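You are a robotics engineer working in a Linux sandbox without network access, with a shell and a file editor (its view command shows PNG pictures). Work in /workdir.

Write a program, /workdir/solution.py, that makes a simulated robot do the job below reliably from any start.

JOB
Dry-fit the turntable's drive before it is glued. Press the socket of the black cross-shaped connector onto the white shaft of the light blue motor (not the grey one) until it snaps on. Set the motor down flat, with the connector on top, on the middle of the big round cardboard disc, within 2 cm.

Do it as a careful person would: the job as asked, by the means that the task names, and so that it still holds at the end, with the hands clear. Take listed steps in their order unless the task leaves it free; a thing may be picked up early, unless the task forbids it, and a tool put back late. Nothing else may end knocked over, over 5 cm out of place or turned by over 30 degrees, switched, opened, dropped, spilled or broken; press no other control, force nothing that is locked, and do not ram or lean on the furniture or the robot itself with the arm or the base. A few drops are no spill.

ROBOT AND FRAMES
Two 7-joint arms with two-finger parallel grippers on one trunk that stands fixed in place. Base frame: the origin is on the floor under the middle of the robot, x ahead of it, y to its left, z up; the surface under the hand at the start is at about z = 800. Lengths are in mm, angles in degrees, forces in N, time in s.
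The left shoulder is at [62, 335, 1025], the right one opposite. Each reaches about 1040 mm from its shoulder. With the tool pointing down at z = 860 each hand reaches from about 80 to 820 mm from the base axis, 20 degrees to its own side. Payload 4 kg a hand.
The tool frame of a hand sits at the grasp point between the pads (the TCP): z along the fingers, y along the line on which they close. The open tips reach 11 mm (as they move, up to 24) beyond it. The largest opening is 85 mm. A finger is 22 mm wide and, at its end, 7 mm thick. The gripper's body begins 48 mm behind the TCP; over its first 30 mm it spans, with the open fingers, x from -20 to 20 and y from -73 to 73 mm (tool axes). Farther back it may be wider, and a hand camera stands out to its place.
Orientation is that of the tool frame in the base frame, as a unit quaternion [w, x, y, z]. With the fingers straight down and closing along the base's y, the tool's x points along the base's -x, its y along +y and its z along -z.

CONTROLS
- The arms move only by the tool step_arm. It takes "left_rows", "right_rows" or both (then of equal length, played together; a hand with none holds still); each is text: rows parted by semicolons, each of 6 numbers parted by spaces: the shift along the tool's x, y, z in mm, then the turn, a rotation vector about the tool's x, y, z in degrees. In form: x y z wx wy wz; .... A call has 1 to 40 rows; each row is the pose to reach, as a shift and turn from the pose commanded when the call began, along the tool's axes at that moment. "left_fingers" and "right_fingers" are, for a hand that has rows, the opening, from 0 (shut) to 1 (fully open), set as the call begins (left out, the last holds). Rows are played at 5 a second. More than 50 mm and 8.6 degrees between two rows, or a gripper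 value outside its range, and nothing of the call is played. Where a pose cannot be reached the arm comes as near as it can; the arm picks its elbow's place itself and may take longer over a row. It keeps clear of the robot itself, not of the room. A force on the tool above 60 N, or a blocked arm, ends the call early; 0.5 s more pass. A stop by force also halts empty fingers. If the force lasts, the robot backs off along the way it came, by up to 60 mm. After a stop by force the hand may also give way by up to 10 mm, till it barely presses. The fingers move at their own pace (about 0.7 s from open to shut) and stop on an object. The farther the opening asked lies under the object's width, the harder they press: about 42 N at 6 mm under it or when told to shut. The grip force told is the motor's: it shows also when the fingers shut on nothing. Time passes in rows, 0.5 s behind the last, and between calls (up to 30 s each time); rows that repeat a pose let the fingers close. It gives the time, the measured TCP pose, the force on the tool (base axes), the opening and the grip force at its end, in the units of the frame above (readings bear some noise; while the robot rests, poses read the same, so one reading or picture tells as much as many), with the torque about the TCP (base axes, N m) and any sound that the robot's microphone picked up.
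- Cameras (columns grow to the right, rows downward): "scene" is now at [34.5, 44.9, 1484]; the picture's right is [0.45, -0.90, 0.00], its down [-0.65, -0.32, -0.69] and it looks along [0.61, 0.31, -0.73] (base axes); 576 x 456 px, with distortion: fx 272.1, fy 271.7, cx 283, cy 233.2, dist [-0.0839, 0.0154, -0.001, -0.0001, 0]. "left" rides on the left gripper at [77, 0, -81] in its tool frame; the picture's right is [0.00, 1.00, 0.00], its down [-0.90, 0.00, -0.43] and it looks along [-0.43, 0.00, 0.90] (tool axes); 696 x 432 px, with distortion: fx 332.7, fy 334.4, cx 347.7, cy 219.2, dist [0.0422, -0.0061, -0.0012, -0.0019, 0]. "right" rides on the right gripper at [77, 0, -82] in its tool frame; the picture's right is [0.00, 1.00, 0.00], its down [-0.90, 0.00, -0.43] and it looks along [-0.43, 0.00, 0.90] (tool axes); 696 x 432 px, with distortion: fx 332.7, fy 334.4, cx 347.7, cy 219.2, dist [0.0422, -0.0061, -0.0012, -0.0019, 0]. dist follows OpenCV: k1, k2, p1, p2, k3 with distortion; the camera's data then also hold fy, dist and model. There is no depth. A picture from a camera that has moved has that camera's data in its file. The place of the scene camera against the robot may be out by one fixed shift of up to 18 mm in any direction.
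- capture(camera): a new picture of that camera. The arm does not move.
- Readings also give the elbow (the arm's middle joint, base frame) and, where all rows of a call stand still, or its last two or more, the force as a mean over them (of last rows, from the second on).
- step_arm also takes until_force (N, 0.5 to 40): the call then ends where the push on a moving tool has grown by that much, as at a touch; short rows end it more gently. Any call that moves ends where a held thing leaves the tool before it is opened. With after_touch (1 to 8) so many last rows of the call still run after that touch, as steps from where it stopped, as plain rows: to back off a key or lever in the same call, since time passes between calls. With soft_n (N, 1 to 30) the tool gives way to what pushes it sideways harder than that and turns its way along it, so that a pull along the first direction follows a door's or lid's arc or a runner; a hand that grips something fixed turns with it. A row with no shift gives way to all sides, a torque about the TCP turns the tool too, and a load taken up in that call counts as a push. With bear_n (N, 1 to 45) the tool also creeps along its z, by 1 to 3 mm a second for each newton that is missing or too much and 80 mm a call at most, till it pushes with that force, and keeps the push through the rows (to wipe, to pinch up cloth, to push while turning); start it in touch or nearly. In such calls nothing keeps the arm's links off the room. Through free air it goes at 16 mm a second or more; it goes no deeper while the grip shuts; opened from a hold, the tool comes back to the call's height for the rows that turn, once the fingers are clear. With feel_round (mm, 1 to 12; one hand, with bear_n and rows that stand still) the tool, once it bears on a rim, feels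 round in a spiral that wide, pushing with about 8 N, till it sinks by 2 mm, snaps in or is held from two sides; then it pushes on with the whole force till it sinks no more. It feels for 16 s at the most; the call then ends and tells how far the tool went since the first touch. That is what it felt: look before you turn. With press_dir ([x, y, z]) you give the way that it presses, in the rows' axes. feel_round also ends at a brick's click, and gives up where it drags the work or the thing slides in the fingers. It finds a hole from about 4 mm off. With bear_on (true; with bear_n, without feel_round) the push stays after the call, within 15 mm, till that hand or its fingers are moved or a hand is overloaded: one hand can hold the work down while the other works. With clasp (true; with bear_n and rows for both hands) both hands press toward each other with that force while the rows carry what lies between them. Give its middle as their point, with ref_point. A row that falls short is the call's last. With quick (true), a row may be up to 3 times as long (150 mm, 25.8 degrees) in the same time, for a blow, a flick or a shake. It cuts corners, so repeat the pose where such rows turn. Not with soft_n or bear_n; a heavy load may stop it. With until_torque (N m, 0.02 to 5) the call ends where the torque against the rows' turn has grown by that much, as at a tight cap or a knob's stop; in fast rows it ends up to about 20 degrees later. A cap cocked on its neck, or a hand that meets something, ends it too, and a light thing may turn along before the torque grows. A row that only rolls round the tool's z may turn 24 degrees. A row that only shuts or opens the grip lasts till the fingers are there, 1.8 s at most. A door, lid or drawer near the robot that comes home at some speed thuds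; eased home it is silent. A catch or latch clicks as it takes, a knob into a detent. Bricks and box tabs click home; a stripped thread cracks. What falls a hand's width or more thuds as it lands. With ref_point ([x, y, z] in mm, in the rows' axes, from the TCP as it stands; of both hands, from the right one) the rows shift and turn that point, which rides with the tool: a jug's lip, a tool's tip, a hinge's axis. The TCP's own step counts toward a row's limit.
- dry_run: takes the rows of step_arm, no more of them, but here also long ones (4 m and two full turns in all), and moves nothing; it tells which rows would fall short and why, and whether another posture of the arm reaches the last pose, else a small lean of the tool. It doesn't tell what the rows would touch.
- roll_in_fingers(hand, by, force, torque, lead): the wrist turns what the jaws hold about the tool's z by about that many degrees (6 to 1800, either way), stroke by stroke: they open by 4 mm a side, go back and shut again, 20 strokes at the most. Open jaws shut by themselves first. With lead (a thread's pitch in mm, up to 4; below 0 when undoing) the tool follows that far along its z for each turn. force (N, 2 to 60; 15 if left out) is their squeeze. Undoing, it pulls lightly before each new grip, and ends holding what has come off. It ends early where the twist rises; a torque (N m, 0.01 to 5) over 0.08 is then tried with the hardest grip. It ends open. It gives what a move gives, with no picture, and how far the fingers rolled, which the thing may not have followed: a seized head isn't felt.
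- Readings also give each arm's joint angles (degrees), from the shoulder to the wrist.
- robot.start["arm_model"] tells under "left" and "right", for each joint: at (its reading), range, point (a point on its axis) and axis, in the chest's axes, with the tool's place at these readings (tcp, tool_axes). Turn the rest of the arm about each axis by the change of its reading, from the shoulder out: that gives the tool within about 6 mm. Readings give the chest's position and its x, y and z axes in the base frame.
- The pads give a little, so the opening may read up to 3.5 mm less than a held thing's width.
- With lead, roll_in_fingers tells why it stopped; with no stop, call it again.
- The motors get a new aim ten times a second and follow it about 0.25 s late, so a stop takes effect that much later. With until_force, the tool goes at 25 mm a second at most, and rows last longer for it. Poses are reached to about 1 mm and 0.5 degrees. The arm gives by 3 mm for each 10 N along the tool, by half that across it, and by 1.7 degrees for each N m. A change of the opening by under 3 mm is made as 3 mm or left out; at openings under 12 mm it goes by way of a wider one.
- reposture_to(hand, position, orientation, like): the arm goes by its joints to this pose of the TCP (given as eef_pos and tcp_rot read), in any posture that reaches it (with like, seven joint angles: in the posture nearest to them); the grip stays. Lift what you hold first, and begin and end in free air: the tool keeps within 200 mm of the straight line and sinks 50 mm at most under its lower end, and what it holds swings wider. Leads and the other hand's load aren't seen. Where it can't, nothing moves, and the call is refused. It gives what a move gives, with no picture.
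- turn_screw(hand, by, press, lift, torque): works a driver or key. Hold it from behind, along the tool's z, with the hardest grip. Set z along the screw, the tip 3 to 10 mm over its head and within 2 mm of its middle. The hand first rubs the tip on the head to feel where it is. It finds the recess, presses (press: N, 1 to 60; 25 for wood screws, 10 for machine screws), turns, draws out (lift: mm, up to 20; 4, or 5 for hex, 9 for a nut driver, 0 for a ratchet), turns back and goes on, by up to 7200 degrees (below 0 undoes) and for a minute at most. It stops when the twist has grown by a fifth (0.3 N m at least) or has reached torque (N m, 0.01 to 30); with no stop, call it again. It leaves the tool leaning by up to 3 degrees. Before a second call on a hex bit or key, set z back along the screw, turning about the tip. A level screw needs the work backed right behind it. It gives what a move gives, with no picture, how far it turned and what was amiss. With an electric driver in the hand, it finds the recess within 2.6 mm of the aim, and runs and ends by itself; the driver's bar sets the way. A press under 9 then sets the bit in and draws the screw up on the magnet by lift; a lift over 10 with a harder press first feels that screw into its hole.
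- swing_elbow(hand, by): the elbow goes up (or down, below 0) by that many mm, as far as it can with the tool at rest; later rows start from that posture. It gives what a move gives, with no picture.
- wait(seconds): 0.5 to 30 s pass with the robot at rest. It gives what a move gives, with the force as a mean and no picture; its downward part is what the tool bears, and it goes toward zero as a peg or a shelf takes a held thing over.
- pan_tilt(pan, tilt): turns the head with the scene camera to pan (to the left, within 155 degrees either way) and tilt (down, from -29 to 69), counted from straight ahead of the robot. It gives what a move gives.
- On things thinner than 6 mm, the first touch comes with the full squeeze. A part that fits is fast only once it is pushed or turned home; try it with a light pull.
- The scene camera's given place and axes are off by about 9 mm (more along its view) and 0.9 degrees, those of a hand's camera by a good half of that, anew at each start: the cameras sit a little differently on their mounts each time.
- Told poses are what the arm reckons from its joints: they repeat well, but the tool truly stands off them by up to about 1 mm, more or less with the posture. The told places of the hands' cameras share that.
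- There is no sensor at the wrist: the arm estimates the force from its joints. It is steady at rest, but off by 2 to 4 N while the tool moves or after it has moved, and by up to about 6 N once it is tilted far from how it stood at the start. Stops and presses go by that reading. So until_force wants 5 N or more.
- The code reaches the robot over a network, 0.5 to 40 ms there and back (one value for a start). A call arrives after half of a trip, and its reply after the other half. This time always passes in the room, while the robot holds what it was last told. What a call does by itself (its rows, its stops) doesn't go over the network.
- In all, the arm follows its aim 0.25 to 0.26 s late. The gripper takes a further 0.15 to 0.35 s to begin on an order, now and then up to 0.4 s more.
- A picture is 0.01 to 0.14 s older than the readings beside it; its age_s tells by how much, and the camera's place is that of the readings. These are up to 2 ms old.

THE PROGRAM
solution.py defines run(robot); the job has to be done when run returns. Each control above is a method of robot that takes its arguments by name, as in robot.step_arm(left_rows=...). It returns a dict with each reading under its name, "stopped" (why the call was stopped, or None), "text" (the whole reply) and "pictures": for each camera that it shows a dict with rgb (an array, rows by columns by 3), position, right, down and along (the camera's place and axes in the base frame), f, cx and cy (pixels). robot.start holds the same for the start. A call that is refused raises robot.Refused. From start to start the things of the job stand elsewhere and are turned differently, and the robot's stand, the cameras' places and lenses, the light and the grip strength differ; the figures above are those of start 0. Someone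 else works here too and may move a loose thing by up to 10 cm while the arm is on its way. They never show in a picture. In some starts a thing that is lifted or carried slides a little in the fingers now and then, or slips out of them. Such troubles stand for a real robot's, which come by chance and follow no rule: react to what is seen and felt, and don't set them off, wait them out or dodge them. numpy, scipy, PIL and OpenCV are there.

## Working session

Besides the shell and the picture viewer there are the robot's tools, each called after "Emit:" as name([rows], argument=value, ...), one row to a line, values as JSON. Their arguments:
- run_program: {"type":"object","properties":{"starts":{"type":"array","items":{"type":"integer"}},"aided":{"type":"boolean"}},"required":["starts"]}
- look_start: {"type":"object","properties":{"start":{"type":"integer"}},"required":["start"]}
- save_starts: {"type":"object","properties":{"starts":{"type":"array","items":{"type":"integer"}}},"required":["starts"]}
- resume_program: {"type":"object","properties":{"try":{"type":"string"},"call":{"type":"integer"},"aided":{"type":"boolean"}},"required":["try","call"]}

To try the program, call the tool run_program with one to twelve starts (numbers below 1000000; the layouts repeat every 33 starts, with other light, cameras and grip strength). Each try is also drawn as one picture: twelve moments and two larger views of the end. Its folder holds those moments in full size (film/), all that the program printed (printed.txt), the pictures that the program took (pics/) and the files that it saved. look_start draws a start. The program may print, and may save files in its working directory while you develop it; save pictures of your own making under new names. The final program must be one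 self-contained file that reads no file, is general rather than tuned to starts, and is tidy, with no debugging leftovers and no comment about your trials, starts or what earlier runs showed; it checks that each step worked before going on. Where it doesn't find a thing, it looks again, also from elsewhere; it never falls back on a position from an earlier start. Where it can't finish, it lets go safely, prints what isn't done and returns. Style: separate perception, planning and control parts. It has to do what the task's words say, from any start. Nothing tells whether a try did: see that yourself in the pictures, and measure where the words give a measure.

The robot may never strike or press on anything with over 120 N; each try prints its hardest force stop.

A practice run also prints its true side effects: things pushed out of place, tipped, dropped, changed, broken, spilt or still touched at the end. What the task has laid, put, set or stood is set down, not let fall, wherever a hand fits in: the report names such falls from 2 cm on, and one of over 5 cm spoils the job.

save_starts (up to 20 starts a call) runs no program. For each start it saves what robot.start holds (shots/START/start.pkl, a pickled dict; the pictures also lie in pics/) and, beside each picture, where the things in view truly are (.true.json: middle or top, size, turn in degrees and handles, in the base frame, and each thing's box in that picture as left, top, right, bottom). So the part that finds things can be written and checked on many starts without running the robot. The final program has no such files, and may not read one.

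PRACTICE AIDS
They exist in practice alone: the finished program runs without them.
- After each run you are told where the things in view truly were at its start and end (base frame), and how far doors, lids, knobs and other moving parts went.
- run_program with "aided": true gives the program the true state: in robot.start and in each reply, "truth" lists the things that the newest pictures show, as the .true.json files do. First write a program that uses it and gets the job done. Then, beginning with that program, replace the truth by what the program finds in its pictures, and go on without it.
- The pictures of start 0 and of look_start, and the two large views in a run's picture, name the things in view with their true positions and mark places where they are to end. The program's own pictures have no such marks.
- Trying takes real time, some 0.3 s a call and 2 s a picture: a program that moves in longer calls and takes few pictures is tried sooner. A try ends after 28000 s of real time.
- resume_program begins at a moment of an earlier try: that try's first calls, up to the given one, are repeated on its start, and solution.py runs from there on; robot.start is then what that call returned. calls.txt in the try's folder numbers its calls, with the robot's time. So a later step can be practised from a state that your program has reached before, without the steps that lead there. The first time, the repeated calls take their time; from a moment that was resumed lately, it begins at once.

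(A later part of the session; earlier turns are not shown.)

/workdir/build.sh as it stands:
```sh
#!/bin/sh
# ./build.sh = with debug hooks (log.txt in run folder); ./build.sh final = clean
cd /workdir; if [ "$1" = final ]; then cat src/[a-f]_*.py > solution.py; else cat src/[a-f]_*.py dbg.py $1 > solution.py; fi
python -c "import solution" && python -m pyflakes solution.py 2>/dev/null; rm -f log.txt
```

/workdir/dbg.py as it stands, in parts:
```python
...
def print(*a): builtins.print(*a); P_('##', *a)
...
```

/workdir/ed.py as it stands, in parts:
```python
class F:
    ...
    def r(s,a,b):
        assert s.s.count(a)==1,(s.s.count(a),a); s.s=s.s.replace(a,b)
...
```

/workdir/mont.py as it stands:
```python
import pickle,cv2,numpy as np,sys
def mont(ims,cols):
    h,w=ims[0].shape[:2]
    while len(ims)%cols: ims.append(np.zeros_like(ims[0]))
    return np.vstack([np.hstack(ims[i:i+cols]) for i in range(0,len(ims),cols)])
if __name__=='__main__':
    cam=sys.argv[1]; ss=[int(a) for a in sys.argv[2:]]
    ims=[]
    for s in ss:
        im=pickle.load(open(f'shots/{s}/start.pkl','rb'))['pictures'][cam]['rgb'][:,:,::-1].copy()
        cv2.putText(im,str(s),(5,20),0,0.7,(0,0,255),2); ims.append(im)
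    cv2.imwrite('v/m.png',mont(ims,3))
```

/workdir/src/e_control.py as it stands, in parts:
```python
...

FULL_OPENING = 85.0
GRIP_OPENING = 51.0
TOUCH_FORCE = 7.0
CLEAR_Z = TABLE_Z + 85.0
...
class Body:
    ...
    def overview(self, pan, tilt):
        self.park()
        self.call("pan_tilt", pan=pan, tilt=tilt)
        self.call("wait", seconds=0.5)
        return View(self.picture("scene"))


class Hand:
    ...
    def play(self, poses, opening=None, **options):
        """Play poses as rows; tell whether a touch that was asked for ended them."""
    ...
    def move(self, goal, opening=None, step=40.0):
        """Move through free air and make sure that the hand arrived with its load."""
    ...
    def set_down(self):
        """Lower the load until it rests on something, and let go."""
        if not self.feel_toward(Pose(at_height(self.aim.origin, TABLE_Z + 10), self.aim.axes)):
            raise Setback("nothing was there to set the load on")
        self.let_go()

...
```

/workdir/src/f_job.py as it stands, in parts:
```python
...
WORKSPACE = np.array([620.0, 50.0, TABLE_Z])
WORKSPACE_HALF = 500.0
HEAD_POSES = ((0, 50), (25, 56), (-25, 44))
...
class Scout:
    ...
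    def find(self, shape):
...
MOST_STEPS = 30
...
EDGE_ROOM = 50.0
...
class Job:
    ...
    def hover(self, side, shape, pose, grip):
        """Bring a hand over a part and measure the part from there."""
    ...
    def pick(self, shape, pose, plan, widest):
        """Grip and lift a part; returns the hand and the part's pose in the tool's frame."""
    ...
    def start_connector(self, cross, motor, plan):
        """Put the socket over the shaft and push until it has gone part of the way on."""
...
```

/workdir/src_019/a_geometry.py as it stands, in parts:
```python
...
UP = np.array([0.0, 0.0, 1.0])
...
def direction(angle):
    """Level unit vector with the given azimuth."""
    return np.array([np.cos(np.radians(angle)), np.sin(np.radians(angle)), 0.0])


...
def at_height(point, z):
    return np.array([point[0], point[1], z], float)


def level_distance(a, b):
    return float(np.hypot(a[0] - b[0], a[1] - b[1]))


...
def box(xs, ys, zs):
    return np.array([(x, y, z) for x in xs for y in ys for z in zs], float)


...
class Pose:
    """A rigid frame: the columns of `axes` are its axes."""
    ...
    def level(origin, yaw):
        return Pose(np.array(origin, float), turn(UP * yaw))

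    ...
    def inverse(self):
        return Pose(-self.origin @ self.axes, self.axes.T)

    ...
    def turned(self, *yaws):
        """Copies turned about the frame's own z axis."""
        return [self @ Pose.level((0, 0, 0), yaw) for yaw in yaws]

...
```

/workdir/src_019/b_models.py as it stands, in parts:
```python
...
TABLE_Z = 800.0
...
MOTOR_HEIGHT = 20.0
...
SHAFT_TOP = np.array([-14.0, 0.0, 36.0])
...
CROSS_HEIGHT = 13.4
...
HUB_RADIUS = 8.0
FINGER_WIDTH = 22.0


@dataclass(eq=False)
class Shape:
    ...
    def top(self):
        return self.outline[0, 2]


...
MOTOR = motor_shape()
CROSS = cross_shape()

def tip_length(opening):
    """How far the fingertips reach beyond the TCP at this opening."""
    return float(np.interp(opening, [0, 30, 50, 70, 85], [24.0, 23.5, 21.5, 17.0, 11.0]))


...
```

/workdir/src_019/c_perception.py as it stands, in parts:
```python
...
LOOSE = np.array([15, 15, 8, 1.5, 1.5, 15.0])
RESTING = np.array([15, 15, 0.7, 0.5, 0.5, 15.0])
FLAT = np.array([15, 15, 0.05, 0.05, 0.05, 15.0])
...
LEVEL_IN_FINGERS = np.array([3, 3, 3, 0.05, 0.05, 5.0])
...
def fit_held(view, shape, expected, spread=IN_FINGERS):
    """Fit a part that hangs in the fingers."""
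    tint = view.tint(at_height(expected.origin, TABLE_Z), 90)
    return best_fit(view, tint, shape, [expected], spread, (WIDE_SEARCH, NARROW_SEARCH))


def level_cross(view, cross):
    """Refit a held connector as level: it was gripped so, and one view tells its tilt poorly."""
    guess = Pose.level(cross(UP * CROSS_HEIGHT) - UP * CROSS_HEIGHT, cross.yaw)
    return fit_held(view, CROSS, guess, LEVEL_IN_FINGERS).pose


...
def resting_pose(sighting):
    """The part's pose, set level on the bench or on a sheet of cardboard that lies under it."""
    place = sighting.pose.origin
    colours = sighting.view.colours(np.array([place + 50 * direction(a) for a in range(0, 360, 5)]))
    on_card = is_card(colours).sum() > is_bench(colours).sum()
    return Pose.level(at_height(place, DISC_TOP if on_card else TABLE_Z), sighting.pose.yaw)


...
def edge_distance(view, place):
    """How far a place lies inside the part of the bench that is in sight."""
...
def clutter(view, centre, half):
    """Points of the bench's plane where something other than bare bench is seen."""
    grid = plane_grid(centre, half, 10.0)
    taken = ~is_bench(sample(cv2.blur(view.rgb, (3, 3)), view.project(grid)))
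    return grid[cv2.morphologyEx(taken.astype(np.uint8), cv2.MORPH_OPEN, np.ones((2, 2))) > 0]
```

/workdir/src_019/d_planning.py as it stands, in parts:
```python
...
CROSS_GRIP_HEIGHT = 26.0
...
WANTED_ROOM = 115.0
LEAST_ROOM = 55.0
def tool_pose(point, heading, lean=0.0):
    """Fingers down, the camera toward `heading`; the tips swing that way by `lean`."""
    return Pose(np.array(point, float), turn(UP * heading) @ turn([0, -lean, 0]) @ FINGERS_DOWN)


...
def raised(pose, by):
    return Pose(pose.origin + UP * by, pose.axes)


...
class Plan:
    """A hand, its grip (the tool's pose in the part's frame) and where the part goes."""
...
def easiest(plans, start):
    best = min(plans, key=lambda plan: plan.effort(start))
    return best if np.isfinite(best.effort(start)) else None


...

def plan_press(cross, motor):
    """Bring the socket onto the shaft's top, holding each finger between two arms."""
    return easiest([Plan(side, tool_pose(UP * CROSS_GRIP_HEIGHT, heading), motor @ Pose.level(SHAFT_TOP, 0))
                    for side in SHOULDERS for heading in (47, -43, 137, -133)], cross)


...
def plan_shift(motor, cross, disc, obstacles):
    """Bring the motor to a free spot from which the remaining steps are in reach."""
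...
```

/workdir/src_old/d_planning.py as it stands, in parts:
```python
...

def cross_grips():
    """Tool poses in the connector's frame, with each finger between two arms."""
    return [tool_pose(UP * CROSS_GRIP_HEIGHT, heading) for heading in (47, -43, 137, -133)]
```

```bash
cd /workdir && cat src/f_job.py dbg.py; cat ed.py sh.py lg.py
```

```text
# =============================================================================
# Searching: where to point the cameras
# =============================================================================

WORKSPACE = np.array([620.0, 50.0, TABLE_Z])
WORKSPACE_HALF = 500.0
HEAD_POSES = ((0, 50), (25, 56), (-25, 44))
SWEEP = [np.array([x, y, TABLE_Z]) for x in (450.0, 650.0, 830.0) for y in (-250.0, -50.0, 150.0, 350.0)]
CALIBRATION_VIEWS = ((260, (0, 25)), (170, (-90, -70, -50)), (170, (0, -25)), (170, (90, 70, 50)))


class Scout:
    """Finds the things anew before each step, first where they were last seen."""

    def __init__(self, body):
        self.body = body
        self.last_seen = {}

    def look_at(self, place, distance, twist=0.0):
        """A view of a place by the hand best suited for it, or None."""
        def drawback(side):
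            return (level_distance(place, SHOULDERS[side]) + 150 * (side not in self.body.at_work)
                    + 400 * (self.body.hands[side].mount is None))

        for side in sorted(SHOULDERS, key=drawback):
            pose = viewing_pose(side, place, distance, twist) or viewing_pose(side, place, distance)
            if pose:
                hand = self.body.use(side)
                hand.move(pose, FULL_OPENING)
                return hand.look()
        return None

    def leads(self, name, spot):
        """Places worth a close look; `spot` picks them from a picture of the head's camera."""
        if name in self.last_seen:
            yield self.last_seen[name]
        for pan, tilt in HEAD_POSES:
            yield from spot(self.body.overview(pan, tilt))
        yield from SWEEP

    def inspect(self, shape, place, twist):
        """Look for a part round a place, until it is in the middle of the picture."""
        for _ in range(3):
            view = self.look_at(place, 230, twist)
            if view is None:
                return None
            sighting = find_shape(view, shape, place, 130, LOOSE)
            if sighting is None or level_distance(sighting.pose.origin, place) < 50:
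                return sighting
            place = at_height(sighting.pose.origin, TABLE_Z)
        return None

    def find(self, shape):
        leads = self.leads(shape.name, lambda view: spot_candidates(view, shape, WORKSPACE, WORKSPACE_HALF))
        for place, twist in zip(leads, cycle((0, 50, -50))):
            sighting = self.inspect(shape, place, twist)
            if sighting and (shape is CROSS or is_blue_motor(sighting)):
                self.last_seen[shape.name] = resting_pose(sighting).origin
                return sighting
        raise Setback(f"the {shape.name} was not found")

    def find_disc(self):
        for place in self.leads("disc", lambda view: find_discs(view, WORKSPACE, WORKSPACE_HALF)):
            for _ in range(3):
                view = self.look_at(place, 380)
                found = find_discs(view, place, 150) if view else []
                if not found:
                    break
                if level_distance(found[0], place) < 45:
                    self.last_seen["disc"] = found[0]
                    return found[0]
                place = found[0]
        raise Setback("the disc was not found")

    def calibrate(self, hand, shape, place):
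        """Measure how the hand's camera sits, from views of a part from several sides."""
        sightings = []
        for distance, twists in CALIBRATION_VIEWS:
            for pose in filter(None, (viewing_pose(hand.side, place, distance, twist) for twist in twists)):
                hand.move(pose, FULL_OPENING)
                sighting = find_shape(hand.look(), shape, place, 40, LOOSE)
                if sighting:
                    sightings.append(sighting)
                    break
            else:
                raise Setback(f"the {shape.name} is not seen from all sides")
        mount, pose, misfit = solve_mount(sightings)
        if misfit > 1.0:
            raise Setback(f"the views of the {shape.name} disagree")
        hand.mount = mount
        return pose


# =============================================================================
# The job
# =============================================================================

MOST_STEPS = 30
MOST_TRIES_IN_PLACE = 3
EDGE_ROOM = 50.0
CARRY_HEIGHT = 18.0
# Where to aim the socket, relative to the shaft: its lead-in's middle, then round that.
AIMS = [np.array([0.3, 0.0, 0.0]) + radius * direction(angle)
        for radius, angles in ((0.0, (0, 0)), (0.6, (270, 180, 90, 0)), (1.0, (225, 45, 315, 135)))
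        for angle in angles]
MOST_HELD_TILT = 7.0
FEELING_FORCE = 11.0
ENTRY_STAGES = ((14.0, 1.5), (19.0, 2.2))
SNAP_FORCE = 52.0
PLACE_TOLERANCE = 6.0


class Job:
    def __init__(self, robot):
        self.body = Body(robot)
        self.scout = Scout(self.body)
        self.tries_in_place = 0
        self.started = False
        self.snapped = False
        self.placed = False

    def advance(self):
        """Look at how things stand and do the next step that is missing."""
        disc = self.scout.find_disc() if self.snapped else None
        sighting = self.scout.find(MOTOR)
        motor = resting_pose(sighting)
        self.started = sighting.rider is not None
        if not self.started:
            self.snapped = False
            cross = resting_pose(self.scout.find(CROSS))
            plan = plan_press(cross, motor)
            badly_placed = (plan is None or self.tries_in_place >= MOST_TRIES_IN_PLACE
                            or edge_distance(sighting.view, motor.origin) < EDGE_ROOM)
            if not (badly_placed and self.shift_motor(motor, cross, needed=plan is None)):
                self.start_connector(cross, motor, plan)
        elif not self.snapped:
            self.press_home(motor)
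        elif level_distance(motor.origin, disc) > PLACE_TOLERANCE:
            self.deliver(motor, disc)
        else:
            self.body.park()
            self.placed = True

    def shift_motor(self, motor, cross=None, needed=True):
        """Move the motor to a handier spot; tell whether there was one."""
        disc = self.scout.find_disc()
        obstacles = clutter(self.body.overview(*HEAD_POSES[0]), WORKSPACE, WORKSPACE_HALF)
        plan = plan_shift(motor, cross, disc, obstacles)
        if plan:
            self.carry_motor(motor, plan)
            self.tries_in_place = 0
        elif needed:
            raise Setback("no hand can bring the motor within reach")
        return plan is not None

    def deliver(self, motor, disc):
        plan = plan_delivery(motor, disc)
        if plan:
            self.carry_motor(motor, plan)
        else:
            self.shift_motor(motor)

    def hover(self, side, shape, pose, grip):
        """Bring a hand over a part and measure the part from there."""
        hand = self.body.use(side)
        if hand.mount is None:
            pose = self.scout.calibrate(hand, shape, pose.origin)
        height = HOVER
        for _ in range(3):
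            hand.move(raised(pose @ grip, height), FULL_OPENING)
            sighting = find_shape(hand.look(), shape, pose.origin, 40, RESTING)
            if sighting is None:
                height += 25
                continue
            before, pose = pose, resting_pose(sighting)
            if abs(wrap(pose.yaw - before.yaw)) > 10:
                break
            if level_distance(pose.origin, before.origin) < 10:
                return hand, pose
        raise Setback(f"the {shape.name} is not where it was")

    def pick(self, shape, pose, plan, widest):
        """Grip and lift a part; returns the hand and the part's pose in the tool's frame."""
        hand, pose = self.hover(plan.side, shape, pose, plan.grip)
        hand.move(raised(pose @ plan.grip, HOVER - 5), GRIP_OPENING)
        hand.grip(pose @ plan.grip, widest)
        held = hand.pose.inverse() @ pose
        hand.move(raised(hand.aim, CARRY_HEIGHT), step=10.0)
        return hand, held

    def carry_motor(self, motor, plan):
        """Carry the motor in short legs; if it sags in the fingers, set it down early."""
        hand, held = self.pick(MOTOR, motor, plan, TERMINAL_WIDTH + 4)
        shape, place = (CROSS, Pose.level(SEAT, 0)) if self.started else (MOTOR, Pose.level((0, 0, 0), 0))
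        first = fit_held(hand.look(), shape, hand.pose @ held @ place)
        watched = hand.pose.inverse() @ first.pose
        path = hand.path_to(raised(plan.goal @ plan.grip, CARRY_HEIGHT), 10.0)
        for pose in path[::-4][::-1]:
            self.scout.last_seen[MOTOR.name] = at_height(pose(held.origin), TABLE_Z)
            hand.move(pose, step=10.5)
            if has_sagged(hand.look(), shape, hand.pose @ watched, first.quality):
                print("The motor has slid in the fingers: taking it anew.")
                break
        hand.set_down()

    def start_connector(self, cross, motor, plan):
        """Put the socket over the shaft and push until it has gone part of the way on."""
        self.tries_in_place += 1
        hand, held = self.pick(CROSS, cross, plan, 39)
        for pose in approach_to_shaft(hand.aim, motor, plan.grip):
            hand.move(pose, step=20.0)
        for aim in AIMS:
            hand.move(sighting_pose(motor, plan.grip), step=15.0)
            motor, held = self.sight_shaft(hand, motor, held)
            mouth = motor @ Pose.level(SHAFT_TOP + aim, 0) @ held.inverse()
            if self.try_socket(hand, mouth) and not self.has_given_way(hand, held):
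                hand.let_go()
                return
            hand.move(raised(mouth, 8), step=6.0)
        raise Setback("the socket did not go onto the shaft")

    def sight_shaft(self, hand, motor, held):
        """Measure the motor and the connector in the fingers in one picture."""
        view = hand.look()
        cross = fit_held(view, CROSS, hand.pose @ held)
        if cross.quality < 0.5 or cross.pose.tilt > MOST_HELD_TILT:
            raise Setback("the connector does not sit right in the fingers")
        sighting = find_shape(view.without_cross(cross.pose), MOTOR, motor.origin, 20, FLAT)
        if sighting is None or abs(wrap(sighting.pose.yaw - motor.yaw)) > 20:
            raise Setback("the motor is not where it was")
        return resting_pose(sighting), hand.pose.inverse() @ level_cross(view, cross.pose)

    def try_socket(self, hand, mouth):
        """Push down from where socket and shaft meet, harder only if the hand sinks."""
        hand.move(raised(mouth, 6), step=15.0)
        hand.move(raised(mouth, 2))
        self.body.sounds.clear()
        rest, top = hand.upward_force, mouth.origin[2]
        if hand.push_down(rest + FEELING_FORCE, top - 2.5, 1.5):
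            hand.wiggle()
        for force, least_depth in ENTRY_STAGES:
            resisted = hand.push_down(rest + force, top - 12, 1.5)
            self.snapped = self.body.heard("snap")
            if not (self.snapped or (resisted and top - hand.pose.origin[2] > least_depth)):
                return False
        hand.ease_off()
        return True

    def has_given_way(self, hand, held):
        """Whether the hand sank only because the connector moved in the fingers."""
        if self.snapped:
            return False
        expected = hand.pose @ held
        cross = fit_held(hand.look(), CROSS, expected)
        return cross.quality > 0.5 and (cross.pose.tilt > 12 or cross.pose.origin[2] > expected.origin[2] + 2)

    def press_home(self, motor):
        """Press on the connector's middle with shut fingertips until it snaps on."""
        plan = plan_fingertip_press(motor)
        if plan is None:
            self.shift_motor(motor)
            return
        hand, motor = self.hover(plan.side, MOTOR, motor, raised(plan.grip, -25))
        seated = motor @ plan.grip
        hand.play([hand.aim], 0.0)
        hand.move(raised(seated, 13), step=10.0)
        self.body.sounds.clear()
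        resisted = hand.push_down(SNAP_FORCE, seated.origin[2] - 4, 2.0)
        is_down = abs(hand.pose.origin[2] - seated.origin[2]) < 1.5
        self.snapped = self.body.heard("snap") or (resisted and is_down)
        hand.ease_off()
        hand.rise()
        if not self.snapped:
            raise Setback("the connector did not snap on")

    def recover(self):
        for side in sorted(self.body.at_work):
            try:
                self.body.hands[side].recover()
            except Setback as setback:
                print(f"While letting go: {setback}.")


def run(robot):
    job = Job(robot)
    for _ in range(MOST_STEPS):
        try:
            job.advance()
        except Setback as setback:
            print(f"Looking again, because {setback}.")
            job.recover()
        if job.placed:
            print("Done: the connector is snapped on and the motor stands on the disc's middle.")
            return
    if not job.snapped:
        print("Not done: the connector is not snapped onto the blue motor's shaft.")
    print("Not done: the motor has not been seen on the middle of the disc.")


# ---- debugging hooks (not part of the final program) ----
import builtins, time
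np.set_printoptions(precision=1, suppress=True, linewidth=200)
def P_(*a):
    with open('log.txt', 'a') as f: builtins.print(*a, file=f)
def print(*a): builtins.print(*a); P_('##', *a)
def pp(p): return '%s yaw %.1f tilt %.1f' % (p.origin, p.yaw, p.tilt) if p else None
_n = [0]
def _wrap(owner, name, after=None, before=None):
    get = owner.get if isinstance(owner, dict) else lambda n: getattr(owner, n)
    f = get(name)
    def g(*a, **k):
        if before: before(*a, **k)
        r = f(*a, **k)
        try:
            if after: after(r, *a, **k)
        except Exception as e: P_('HOOK ERROR', name, e)
        return r
    if isinstance(owner, dict): owner[name] = g
    else: setattr(owner, name, g)
def _call(L, body, control, **a):
    _n[0] += 1
    if control == 'reposture_to': P_('  REPOSTURE', a['hand'], L[a['hand'] + '_joint angles'], L['time_s'])
    for side in ('left', 'right'):
        if side + '_rows' in a:
            P = body.hands[side].pose
            P_('    %d %s t%.1f' % (_n[0], side[0].upper(), L['time_s']), P.origin, 'h%.0f l%.1f' % (wrap(heading_of(P)), 180 - P.tilt), 'F', L[side + '_force'], 'op', L[side + '_opening'], 'j7', L[side + '_joint angles'][6],
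               'U' if 'until_force' in a else '', (L['stopped'] or '')[:130],
               {k: v for k, v in L.items() if k not in body.robot.start and k != 'truth' and 'allow' not in k and 'mean' not in k and 'stopped' not in k} or '')
def _pic(r, body, camera): _n[0] += 1; P_('  pic', _n[0], camera)
G_ = globals()
_wrap(Body, 'call', _call); _wrap(Body, 'picture', _pic)
_wrap(G_, 'best_fit', lambda r, v, t, sh, *a: P_('     fit', sh.name, pp(r.pose), 'q%.2f s%.2f' % (r.quality, r.seen)))
_wrap(G_, 'find_shape', lambda r, v, sh, c, *a: P_('  FIND', sh.name, c, '->', r and (pp(r.pose), 'q%.2f s%.2f' % (r.quality, r.seen), r.rider and pp(r.pose.inverse() @ r.rider), 'blue %.2f' % blueness(r.view, r.pose) if sh is MOTOR else '')))
_wrap(G_, 'solve_mount', lambda r, *a: P_('  MOUNT', np.round(r[0], 2).tolist(), pp(r[1]), '%.2f' % r[2]))
_wrap(G_, 'find_discs', lambda r, *a: P_('  DISC', r))
_wrap(G_, 'spot_candidates', lambda r, v, sh, *a: P_('  CAND', sh.name, r[:3]))
_wrap(Job, 'advance', before=lambda j: P_('ADVANCE'))
_wrap(Job, 'pick', lambda r, j, sh, p, plan, w: P_('  PICKED', r[0].opening), lambda j, sh, p, plan, w: P_('  PICK', sh.name, plan.side, 'h%.0f l%.0f' % (wrap(heading_of(plan.grip)), 180 - plan.grip.tilt), 'goal', pp(plan.goal)))
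_wrap(Job, 'sight_shaft', lambda r, j, h, m, held: P_('  SIGHT', pp(r[0]), 'moved', r[0](SEAT) - m(SEAT), 'held', r[1].origin, 'change', pp(held.inverse() @ r[1])))
_wrap(Hand, 'push_down', lambda r, h, f, floor, s: P_('  PUSH %.0f: %.1f N, %.1f over floor' % (f, h.upward_force, h.pose.origin[2] - (floor if f > 40 else _top[0] - 12)), h.body.sounds))
_wrap(G_, 'fit_held', lambda s, v, sh, e, *a: P_('  HELD', sh.name, pp(e.inverse() @ s.pose), 'q%.2f s%.2f' % (s.quality, s.seen)))
_wrap(G_, 'edge_distance', lambda r, *a: P_('  EDGE %.0f' % r))
_top = [0]
_wrap(Job, 'try_socket', before=lambda j, h, m: _top.__setitem__(0, m.origin[2]))
_wrap(Hand, 'wiggle', lambda r, h: P_('  WIGGLE %.1f %.1f' % (h.upward_force, _top[0] - h.pose.origin[2])))
class F:
    def __init__(s,k):
        import glob; s.p=(glob.glob(f'/workdir/src/{k}_*') or ['/workdir/'+k])[0]; s.s=open(s.p).read()
    def __enter__(s): return s
    def __exit__(s,e,*a):
        if not e: open(s.p,'w').write(s.s)
    def r(s,a,b):
        assert s.s.count(a)==1,(s.s.count(a),a); s.s=s.s.replace(a,b)
    def sub(s,a,b,new):
        i=s.s.index(a); j=s.s.index(b,i) if b else len(s.s); s.s=s.s[:i]+new+s.s[j:]
from dev import *
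import sys
ims=[]
for a in sys.argv[1:]:
    r,s,n=a.split(':'); v=rview(f'{r}_start{s}',int(n)); im=v.rgb[:,:,::-1].astype(np.uint8)
    im=cv2.resize(im,(546,432)) if im.shape[1]==576 else im[:,75:621].copy(); cv2.putText(im,a,(5,18),0,.6,(0,0,255),2); ims.append(im)
cv2.imwrite('v/m.png',mont(ims,min(3,len(ims))))
"""Short digest of a run's logs."""
import sys,glob,re
for d in sorted(glob.glob('runs/%s*'%sys.argv[1]),key=lambda d:int(d.split('start')[1])):
    L=open(d+'/log.txt').read(); out=[]
    for l in L.splitlines():
        if l.startswith('  PICK '): w=l.split(); out.append('|%s:%s,%s,%s'%(w[1][0],w[2][0],w[3],w[4]))
        elif l.startswith('  PUSH'):
            m=re.search(r': (\S+) N, (\S+) over floor (.*)',l); big='PUSH 52' in l
            out.append(('HOME' if big else '')+'%.0fN/%.1f%s'%(float(m[1]),(4 if big else 12)-float(m[2]),'!' if 'snap' in m[3] else ''))
        elif l.startswith('  WIGGLE'): out.append('~'+l.split()[2])
        elif l.startswith('  SIGHT'): out.append('S')
        elif l.startswith('##'): out.append('<'+l[3:].replace('Looking again, because ','')[:38]+'>')
    print(d[5:],'t'+re.findall(r' t([\d.]+) \[',L)[-1],' '.join(out)[:900])
```

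```bash
cd /workdir && python lg.py 021; for s in 28 6; do grep -n -E "DROP|##|pic|FIND" runs/021_start$s/log.txt | awk '/DROP 0.0/{f=1} f' | head -30; done; cat dev.py
```

```text
021_start6 t171.5 |c:l,h47,l0 S <DROP -0.6> <the left hand lost what it held.> |c:l,h137,l0 S <DROP 0.0> <the left hand lost what it held.> |c:l,h137,l0 <the connector is not where it was.> |c:l,h137,l0 <the connector is not where it was.> |c:l,h137,l0 <the connector is not where it was.> |c:l,h137,l0 <the connector is not where it was.> |c:l,h137,l0 <the connector is not where it was.> |c:l,h137,l0 <the connector is not where it was.> |c:l,h137,l0 <the connector is not where it was.> <Not done: the connector is not snapped> <Not done: the motor has not been seen >
021_start28 t186.4 |c:r,h137,l0 S <DROP -0.6> <the right hand lost what it held.> |c:l,h137,l0 S <DROP 0.0> <the left hand lost what it held.> |c:l,h137,l0 <the connector is not where it was.> |c:l,h137,l0 <the connector is not where it was.> |c:l,h137,l0 <the connector is not where it was.> |c:l,h137,l0 <the connector is not where it was.> |c:l,h137,l0 <the connector is not where it was.> |c:l,h137,l0 <the connector is not where it was.> |c:l,h137,l0 <the connector is not where it was.> <Not done: the connector is not snapped> <Not done: the motor has not been seen >
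127:## DROP 0.0
131:## Looking again, because the left hand lost what it held.
136:  pic 74 left
139:  FIND motor [473.8  -6.  800. ] -> ('[474.3  -7.7 801.4] yaw -173.2 tilt 1.2', 'q0.93 s1.00', None, 'blue 0.22')
141:  pic 76 left
143:  FIND connector [402.   29.8 800. ] -> ('[429.8  15.4 800.3] yaw 164.0 tilt 14.0', 'q0.84 s1.00', None, '')
147:  pic 78 left
150:  FIND connector [429.8  15.4 800. ] -> None
152:  pic 80 left
155:  FIND connector [429.8  15.4 800. ] -> None
157:  pic 82 left
160:  FIND connector [429.8  15.4 800. ] -> None
161:## Looking again, because the connector is not where it was.
166:  pic 86 left
169:  FIND motor [474.3  -7.7 800. ] -> ('[474.3  -7.8 801.5] yaw -173.2 tilt 1.2', 'q0.93 s1.00', None, 'blue 0.22')
171:  pic 88 left
173:  FIND connector [429.8  15.4 800. ] -> ('[429.1  15.7 799.3] yaw 164.0 tilt 14.1', 'q0.89 s1.00', None, '')
177:  pic 90 left
180:  FIND connector [429.1  15.7 800. ] -> None
182:  pic 92 left
185:  FIND connector [429.1  15.7 800. ] -> None
187:  pic 94 left
189:  FIND connector [429.1  15.7 800. ] -> ('[427.6  18.2 799.7] yaw -106.0 tilt 0.5', 'q0.64 s1.00', None, '')
190:## Looking again, because the connector is not where it was.
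195:  pic 98 left
198:  FIND motor [474.3  -7.8 800. ] -> ('[474.1  -7.5 801.5] yaw -173.2 tilt 1.2', 'q0.94 s1.00', None, 'blue 0.25')
200:  pic 100 left
202:  FIND connector [429.1  15.7 800. ] -> ('[429.2  16.  798.9] yaw 164.1 tilt 14.1', 'q0.90 s1.00', None, '')
206:  pic 102 left
209:  FIND connector [429.2  16.  800. ] -> None
110:## DROP 0.0
114:## Looking again, because the left hand lost what it held.
119:  pic 66 left
122:  FIND motor [510.3 172.2 800. ] -> ('[510.3 171.7 801.4] yaw -133.3 tilt 1.0', 'q0.87 s1.00', None, 'blue 0.24')
124:  pic 68 left
126:  FIND connector [473.9 227.6 800. ] -> ('[460.3 166.9 800. ] yaw -152.7 tilt 9.3', 'q0.76 s0.99', None, '')
128:  pic 70 left
130:  FIND connector [460.3 166.9 800. ] -> ('[461.3 168.4 799.5] yaw -152.4 tilt 14.1', 'q0.87 s1.00', None, '')
134:  pic 72 left
137:  FIND connector [461.3 168.4 800. ] -> None
139:  pic 74 left
142:  FIND connector [461.3 168.4 800. ] -> None
144:  pic 76 left
147:  FIND connector [461.3 168.4 800. ] -> None
148:## Looking again, because the connector is not where it was.
153:  pic 80 left
156:  FIND motor [510.3 171.7 800. ] -> ('[510.8 172.  801.8] yaw -134.0 tilt 0.8', 'q0.87 s1.00', None, 'blue 0.23')
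158:  pic 82 left
160:  FIND connector [461.3 168.4 800. ] -> ('[461.6 168.4 799.3] yaw -152.6 tilt 14.0', 'q0.89 s1.00', None, '')
164:  pic 84 left
167:  FIND connector [461.6 168.4 800. ] -> None
169:  pic 86 left
172:  FIND connector [461.6 168.4 800. ] -> None
174:  pic 88 left
177:  FIND connector [461.6 168.4 800. ] -> None
178:## Looking again, because the connector is not where it was.
183:  pic 92 left
186:  FIND motor [510.8 172.  800. ] -> ('[510.4 172.3 801.6] yaw -134.1 tilt 0.7', 'q0.87 s1.00', None, 'blue 0.24')
188:  pic 94 left
190:  FIND connector [461.6 168.4 800. ] -> ('[461.5 168.2 799.4] yaw -152.5 tilt 13.8', 'q0.87 s1.00', None, '')
import glob,json,pickle,numpy as np,cv2
np.set_printoptions(precision=2,suppress=True,linewidth=160)
DEBUG=False
for f in sorted(glob.glob('/workdir/src/[a-f]_*.py')): exec(compile(open(f).read(),f,'exec'))
from mont import mont
def ld(d,n): return pickle.load(open(f'runs/{d}/{n}.pkl','rb'))
CAM=Pose(np.array([77,0,-81.5]),np.array([[0,1,0],[-.9023,0,-.4311],[-.4311,0,.9023]]).T)
def hview(pic,opening=85,mount=None):
    v=View(pic,np.zeros(6) if mount is None else mount); v.tool=v.told@CAM.inverse()
    for b in finger_boxes(opening): v.hide(v.tool(b),18 if mount is None else 0)
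    return v
def lpic(path):
    p=json.load(open(path.replace('.png','.json'))); p['rgb']=cv2.imread(path)[:,:,::-1].copy(); return p
def draw(s,shape,size=330,half=55):
    v=s.view; c=v.project(s.pose([0,0,shape.top])); r=half*v.pixels_per_mm(s.pose.origin); k=size/(2*r)
    M=np.array([[k,0,size/2-k*c[0]],[0,k,size/2-k*c[1]]])
    im=(255*(v.rgb[:,:,::-1]/255)**0.7); im[v.clear<.5,0]+=60
    im=np.clip(cv2.warpAffine(im,M,(size,size),flags=cv2.INTER_CUBIC),0,255).astype(np.uint8)
    for p in v.project(s.pose(shape.points)): cv2.circle(im,tuple(np.round(M@[*p,1]).astype(int)),1,(0,0,255),-1)
    for p in s.pixels: cv2.circle(im,tuple(np.round(M@[*p,1]).astype(int)),0,(0,255,255),-1)
    cv2.putText(im,'%.2f %.2f'%(s.quality,s.seen),(3,14),0,0.5,(255,255,255)); return im
def truths(s):
    T={}
    for c in ['scene','left','right']:
        for t in json.load(open(f'shots/{s}/pics/000_{c}.true.json'))['things']: T.setdefault(t['name'],t)
    return T

import re
def mounts(run):
    M={}; side=None
    for l in open(f'runs/{run}/log.txt'):
        if l.startswith('  pic'): side=l.split()[2]
        if 'MOUNT' in l: M[side]=np.array(eval(re.search(r'\[.*?\]',l).group()))
    return M
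def rview(run,n,opening=85,raw=False):
    N=[int(a) for a in re.findall(r'  pic (\d+)',open(f'runs/{run}/log.txt').read())]; f=[f for f in sorted(glob.glob(f'runs/{run}/pics/*.png')) if '/000_' not in f][N.index(n)]; side=f.split('_')[-1][:-4]
    known="MOUNT" in "".join(b for b in open(f"runs/{run}/log.txt").read().split("  pic %d "%n)[0].split("  pic ")[1:] if b.split()[1]==side); return hview(lpic(f),opening,mounts(run).get(side) if known else None)
def crop(v,c3,half,size,pts=(),gamma=0.8):
    c=v.project(c3); k=size/(2*half*v.pixels_per_mm(c3)); M=np.array([[k,0,size/2-k*c[0]],[0,k,size/2-k*c[1]]])
    im=np.clip(cv2.warpAffine(255*(v.rgb[:,:,::-1]/255)**gamma,M,(size,size),flags=cv2.INTER_CUBIC),0,255).astype(np.uint8)
    for P,col in pts:
        for p in (v.project(P) if np.shape(P)[-1]==3 else P): cv2.circle(im,tuple(np.round(M@[*p,1]).astype(int)),1,col,-1)
    return im
DTOP=np.array([[min(3*np.cos(a),2.0)-14,3*np.sin(a),36] for a in np.radians(range(0,360,15))])
```

```bash
cd /workdir && python sh.py 021:28:76 021:28:78 021:28:82 021:6:70 021:6:72 021:6:76
```

```text
(no output)
```

View /workdir/v/m.png

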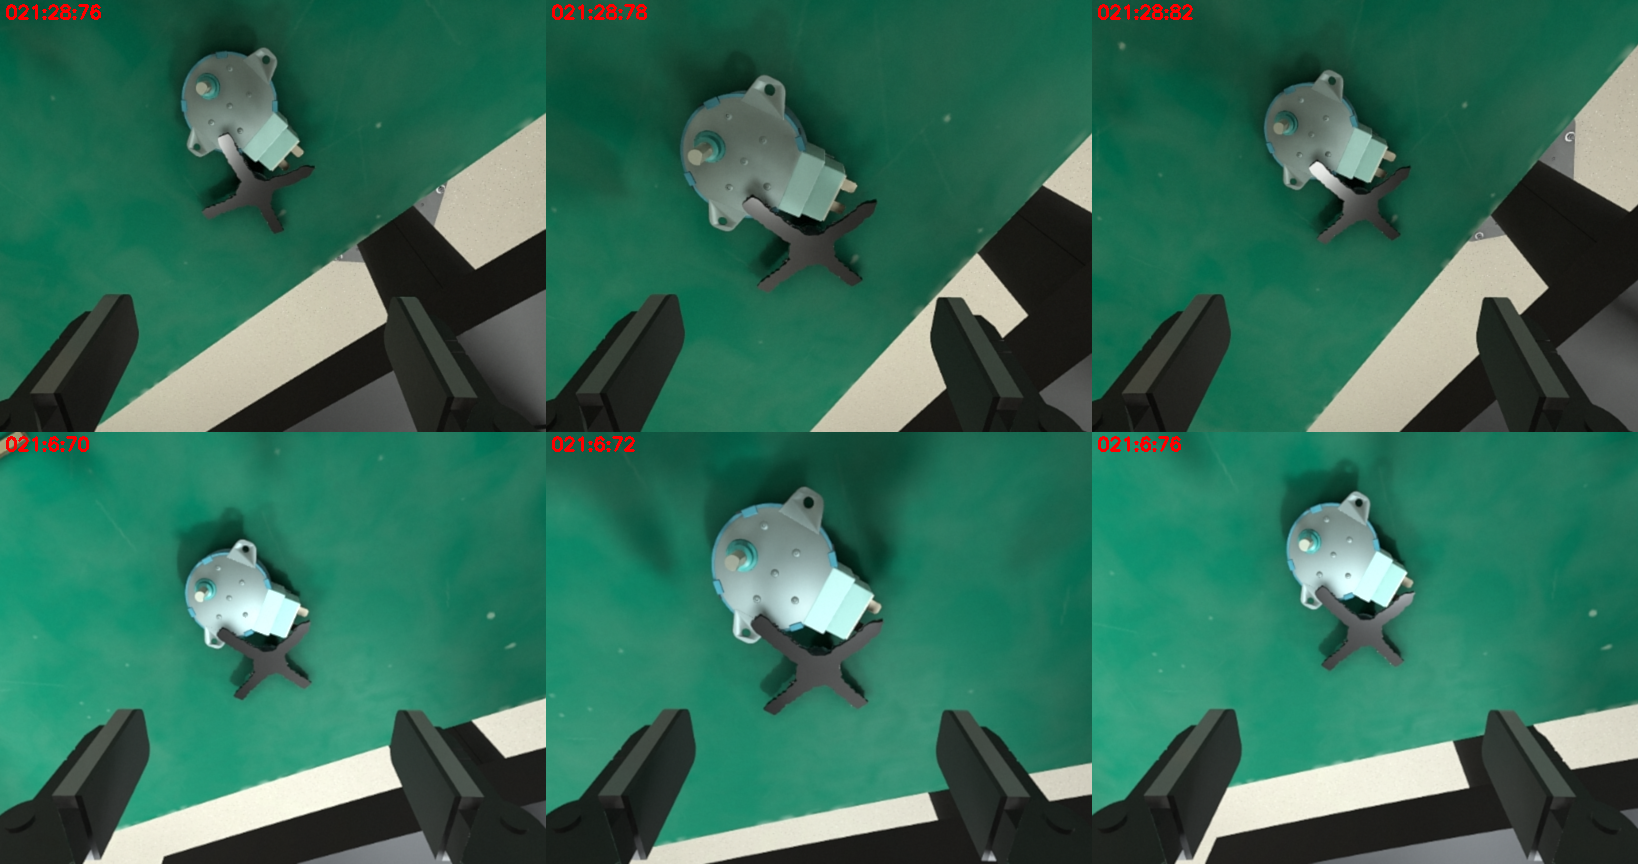

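```bash
cd /workdir && rm -rf src_021 && cp -r src src_021 && cat > e1.py <<'EOF'
from ed import F
with F('b') as f:
    f.r('''FINGER_WIDTH = 22.0
''','''FINGER_WIDTH = 22.0
FULL_OPENING = 85.0
GRIP_OPENING = 51.0
''')
    f.r('''def tip_length(opening):''','''def levelled(cross):
    """The connector's pose with its tilt taken out about the middle of its top."""
    return Pose.level(cross(UP * CROSS_HEIGHT) - UP * CROSS_HEIGHT, cross.yaw)


def tip_length(opening):''')
with F('e') as f:
    f.r('''FULL_OPENING = 85.0
GRIP_OPENING = 51.0
''','')
with F('c') as f:
    f.r('''RESTING = np''','''PROPPED = np.array([15, 15, 10, 6, 6, 15.0])
RESTING = np''')
    f.r('''    guess = Pose.level(cross(UP * CROSS_HEIGHT) - UP * CROSS_HEIGHT, cross.yaw)
    return fit_held(view, CROSS, guess, LEVEL_IN_FINGERS).pose''','''    return fit_held(view, CROSS, levelled(cross), LEVEL_IN_FINGERS).pose''')
with F('d') as f:
    f.r('''def plan_press(cross, motor):
    """Bring the socket onto the shaft's top, holding each finger between two arms."""
    return easiest([Plan(side, tool_pose(UP * CROSS_GRIP_HEIGHT, heading), motor @ Pose.level(SHAFT_TOP, 0))
                    for side in SHOULDERS for heading in (47, -43, 137, -133)], cross)
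''','''def cross_grips():
    """Each finger between two arms, which centres the connector."""
    return [tool_pose(UP * CROSS_GRIP_HEIGHT, heading) for heading in (47, -43, 137, -133)]


def plan_press(cross, motor):
    """Bring the socket onto the shaft's top."""
    goal = motor @ Pose.level(SHAFT_TOP, 0)
    return easiest([Plan(side, grip, goal) for side in SHOULDERS for grip in cross_grips()], cross)


def finger_room(tool, motor):
    """How far the opened fingertips stay from the motor."""
    half, inner = FINGER_WIDTH / 2, GRIP_OPENING / 2
    tips = box((-half, 0, half), (-inner - 8, -inner, inner, inner + 8), (tip_length(GRIP_OPENING),))
    tips = (motor.inverse() @ tool)(tips)
    outline = MOTOR.outline[:, :2].astype(np.float32)
    gaps = [-cv2.pointPolygonTest(outline, (x, y), True) for x, y, z in tips if z < MOTOR_HEIGHT - 3]
    return min(gaps + [level_distance(tip, SHAFT_TOP) - HUB_RADIUS for tip in tips])


def plan_freeing(cross, motor, sides, obstacles):
    """Bring a connector that lies on or against the motor to a free spot beside it."""
    def drawback(spot):
        room = np.min(np.linalg.norm(obstacles - spot, axis=1), initial=LEAST_ROOM + 15)
        return level_distance(spot, cross.origin) - 8 * room

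    spots = [at_height(motor.origin + WANTED_ROOM * direction(bearing), TABLE_Z) for bearing in range(0, 360, 10)]
    for grip in sorted(cross_grips(), key=lambda grip: -finger_room(cross @ grip, motor))[::2]:
        for spot in sorted(spots, key=drawback)[:8]:
            goal = Pose.level(spot, cross.yaw)
            plan = easiest([Plan(side, either, goal) for side in sides for either in grip.turned(0, 180)], cross)
            if plan:
                return plan
    return None
''')
with F('f') as f:
    f.r('''            cross = resting_pose(self.scout.find(CROSS))
            plan = plan_press(cross, motor)
            badly_placed = (plan is None or self.tries_in_place >= MOST_TRIES_IN_PLACE
                            or edge_distance(sighting.view, motor.origin) < EDGE_ROOM)
            if not (badly_placed and self.shift_motor(motor, cross, needed=plan is None)):
                self.start_connector(cross, motor, plan)
''','''            self.bring_together(motor, edge_distance(sighting.view, motor.origin) < EDGE_ROOM)
''')
    f.r('''    def shift_motor(self''','''    def bring_together(self, motor, at_edge):
        """Start the connector on the shaft, or first move whichever of the two is badly placed."""
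        sighting = self.scout.find(CROSS)
        cross = resting_pose(sighting)
        if level_distance(cross.origin, motor.origin) < LEAST_GAP:
            self.free_connector(levelled(sighting.pose), motor)
            return
        plan = plan_press(cross, motor)
        badly_placed = plan is None or at_edge or self.tries_in_place >= MOST_TRIES_IN_PLACE
        if not (badly_placed and self.shift_motor(motor, cross, needed=plan is None)):
            self.start_connector(cross, motor, plan)

    def free_connector(self, cross, motor):
        """Lift the connector away from the motor and stand it on the bench."""
        sides = [side for side, hand in self.body.hands.items() if hand.mount is not None] or SHOULDERS
        plan = plan_freeing(cross, motor, sides, self.scout.find_clutter())
        if plan is None:
            self.shift_motor(motor)
            return
        hand, held = self.pick(CROSS, cross, plan, WIDEST_CROSS_GRIP, PROPPED)
        goal = plan.goal @ held.inverse()
        hand.move(Pose(at_height(goal.origin, hand.aim.origin[2]), goal.axes), step=15.0)
        self.scout.last_seen[CROSS.name] = plan.goal.origin
        hand.set_down()

    def shift_motor(self''')
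    f.r('''        obstacles = clutter(self.body.overview(*HEAD_POSES[0]), WORKSPACE, WORKSPACE_HALF)
        plan = plan_shift(motor, cross, disc, obstacles)
''','''        plan = plan_shift(motor, cross, disc, self.scout.find_clutter())
''')
    f.r('''    def calibrate(self''','''    def find_clutter(self):
        return clutter(self.body.overview(*HEAD_POSES[0]), WORKSPACE, WORKSPACE_HALF)

    def calibrate(self''')
    f.r('''EDGE_ROOM = 50.0
''','''EDGE_ROOM = 50.0
LEAST_GAP = 78.0
WIDEST_CROSS_GRIP = 39.0
''')
    f.r('plan, 39)','plan, WIDEST_CROSS_GRIP)')
    f.r('def hover(self, side, shape, pose, grip):','def hover(self, side, shape, pose, grip, spread=RESTING):')
    f.r('pose.origin, 40, RESTING)','pose.origin, 40, spread)')
    f.r('before, pose = pose, resting_pose(sighting)','before, pose = pose, levelled(sighting.pose) if spread is PROPPED else resting_pose(sighting)')
    f.r('def pick(self, shape, pose, plan, widest):','def pick(self, shape, pose, plan, widest, spread=RESTING):')
    f.r('self.hover(plan.side, shape, pose, plan.grip)','self.hover(plan.side, shape, pose, plan.grip, spread)')
EOF
python e1.py && cat > q4.py <<'EOF'
# practice probe: let the cross go at several points of its way
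MOST_TRIES_IN_PLACE=99; MOST_STEPS=12
_k=[0]; _ts=Job.try_socket; _bad=[0]
def _try(job,hand,mouth):
    k=_k[0]; _k[0]+=1; U=(0.0,0.25,0.5,0.75,-0.3); _bad[0]=0
    o=int(abs(job.body.robot.start['left_eef_pos'][0])*10)
    if k<3:
        u=U[(k+o)%5]
        a=hand.aim.origin; b=raised(mouth,6).origin
        hand.move(Pose(a+u*(b-a),hand.aim.axes),step=15.); print('DROP',u); hand.play([hand.aim]*3,hand.opening+5); hand.play([hand.aim]*3,0.); hand.move(hand.aim)
    return _ts(job,hand,mouth)
Job.try_socket=_try
_rec=Job.recover
def _recover(job):
    _bad[0]+=1; _rec(job)
    if _bad[0]>=3: raise RuntimeError('probe: stuck')
Job.recover=_recover
SWEEP=[]; HEAD_POSES=HEAD_POSES[:2]
EOF
./build.sh q4.py
```

```text
(no output)
```

Emit:
run_program(starts=[28], aided=true)

```text
start 28: the program crashed; ended at 75 s after 47 calls; force stops 0; side effects: none; picture: runs/022_start28/film.png
truly, at the start (base frame, mm): blue motor shaft middle [488.0, -5.0, 830.0], turned to 0.0 degrees (shut 0.0, open 360.0); blue turntable motor middle [466.0, -8.0, 812.0], turned -173.0 degrees; cardboard disc middle top [800.0, 0.0, 804.0], turned -90.0 degrees; black cross connector middle [546.0, -98.0, 807.0], turned -90.0 degrees; big cardboard offcut middle [695.0, 319.0, 802.0], turned -88.0 degrees; super glue tube middle [699.0, -298.0, 805.0], turned 118.0 degrees; super glue tube cap middle [726.0, -284.0, 806.0], turned 118.0 degrees
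truly, at the end (base frame, mm): blue motor shaft middle [488.0, -5.0, 830.0], turned to 0.0 degrees (shut 0.0, open 360.0); blue turntable motor middle [466.0, -8.0, 812.0], turned -173.0 degrees; cardboard disc middle top [800.0, 0.0, 804.0], turned -90.0 degrees; small cardboard offcut middle [692.0, -559.0, 802.0], turned 1.0 degrees; big cardboard offcut middle [695.0, 319.0, 802.0], turned -88.0 degrees; pencil middle [725.0, -425.0, 804.0], turned -76.0 degrees; motor lead connector middle [715.0, 616.0, 805.0], turned -32.0 degrees; super glue tube middle [699.0, -298.0, 805.0], turned 118.0 degrees
truly, parts that move: blue motor shaft turns from 0 (shut) to 360 (open) degrees: 0 at the start, 0 to 0 on the way, 0 at the end
DROP -0.3
Looking again, because the right hand lost what it held.
Traceback (most recent call last):
  File "solution.py", line 1326, in run
    job.advance()
    ~~~~~~~~~~~^^
  File "solution.py", line 1351, in g
    r = f(*a, **k)
  File "solution.py", line 1149, in advance
    self.bring_together(motor, edge_distance(sighting.view, motor.origin) < EDGE_ROOM)
    ~~~~~~~~~~~~~~~~~~~^^^^^^^^^^^^^^^^^^^^^^^^^^^^^^^^^^^^^^^^^^^^^^^^^^^^^^^^^^^^^^^
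  File "solution.py", line 1163, in bring_together
    self.free_connector(levelled(sighting.pose), motor)
    ~~~~~~~~~~~~~~~~~~~^^^^^^^^^^^^^^^^^^^^^^^^^^^^^^^^
  File "solution.py", line 1177, in free_connector
    hand, held = self.pick(CROSS, cross, plan, WIDEST_CROSS_GRIP, PROPPED)
                 ~~~~~~~~~^^^^^^^^^^^^^^^^^^^^^^^^^^^^^^^^^^^^^^^^^^^^^^^^
  File "solution.py", line 1350, in g
    if before: before(*a, **k)
               ~~~~~~^^^^^^^^^
TypeError: <lambda>() takes 5 positional arguments but 6 were given
```

```bash
cd /workdir && sed -i 's/lambda r, j, sh, p, plan, w:/lambda r, j, sh, p, plan, *w:/; s/lambda j, sh, p, plan, w:/lambda j, sh, p, plan, *w:/' dbg.py && ./build.sh q4.py
```

```text
(no output)
```

Emit:
run_program(starts=[28], aided=true)

```text
start 28: the program ran to its end; ended at 344 s after 228 calls; force stops 0; side effects: none; picture: runs/023_start28/film.png
truly, at the start (base frame, mm): blue motor shaft middle [488.0, -5.0, 830.0], turned to 0.0 degrees (shut 0.0, open 360.0); blue turntable motor middle [466.0, -8.0, 812.0], turned -173.0 degrees; cardboard disc middle top [800.0, 0.0, 804.0], turned -90.0 degrees; black cross connector middle [546.0, -98.0, 807.0], turned -90.0 degrees; big cardboard offcut middle [695.0, 319.0, 802.0], turned -88.0 degrees; super glue tube middle [699.0, -298.0, 805.0], turned 118.0 degrees; super glue tube cap middle [726.0, -284.0, 806.0], turned 118.0 degrees
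truly, at the end (base frame, mm): blue turntable motor middle [790.0, 1.0, 816.0], turned -176.0 degrees; cardboard disc middle top [801.0, 0.0, 804.0], turned -90.0 degrees; small cardboard offcut middle [692.0, -559.0, 802.0], turned 1.0 degrees; big cardboard offcut middle [695.0, 319.0, 802.0], turned -88.0 degrees; pencil middle [725.0, -425.0, 804.0], turned -76.0 degrees; motor lead connector middle [715.0, 616.0, 805.0], turned -32.0 degrees; super glue tube middle [699.0, -298.0, 805.0], turned 118.0 degrees
truly, parts that move: blue motor shaft turns from 0 (shut) to 360 (open) degrees: 0 at the start, 0 to 0 on the way, 0 at the end; dial turns from 0 (shut) to 355 (open) degrees: 0 at the start, 0 to 0 on the way, 0 at the end; grey motor shaft turns from 0 (shut) to 360 (open) degrees: 0 at the start, 0 to 0 on the way, 0 at the end
DROP -0.3
Looking again, because the right hand lost what it held.
DROP 0.0
Looking again, because the left hand lost what it held.
DROP 0.25
Looking again, because the right hand lost what it held.
Done: the connector is snapped on and the motor stands on the disc's middle.
```

```bash
cd /workdir && python lg.py 023
```

```text
023_start28 t340.4 |c:r,h137,l0 S <DROP -0.3> <the right hand lost what it held.> |c:r,h137,l0 |c:l,h137,l0 S <DROP 0.0> <the left hand lost what it held.> |c:l,h137,l0 |c:r,h-133,l0 S <DROP 0.25> <the right hand lost what it held.> |c:l,h47,l0 |c:l,h137,l0 S 6N/2.7 15N/5.2 14N/9.3! |m:r,h-180,l25 <Done: the connector is snapped on and >
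```

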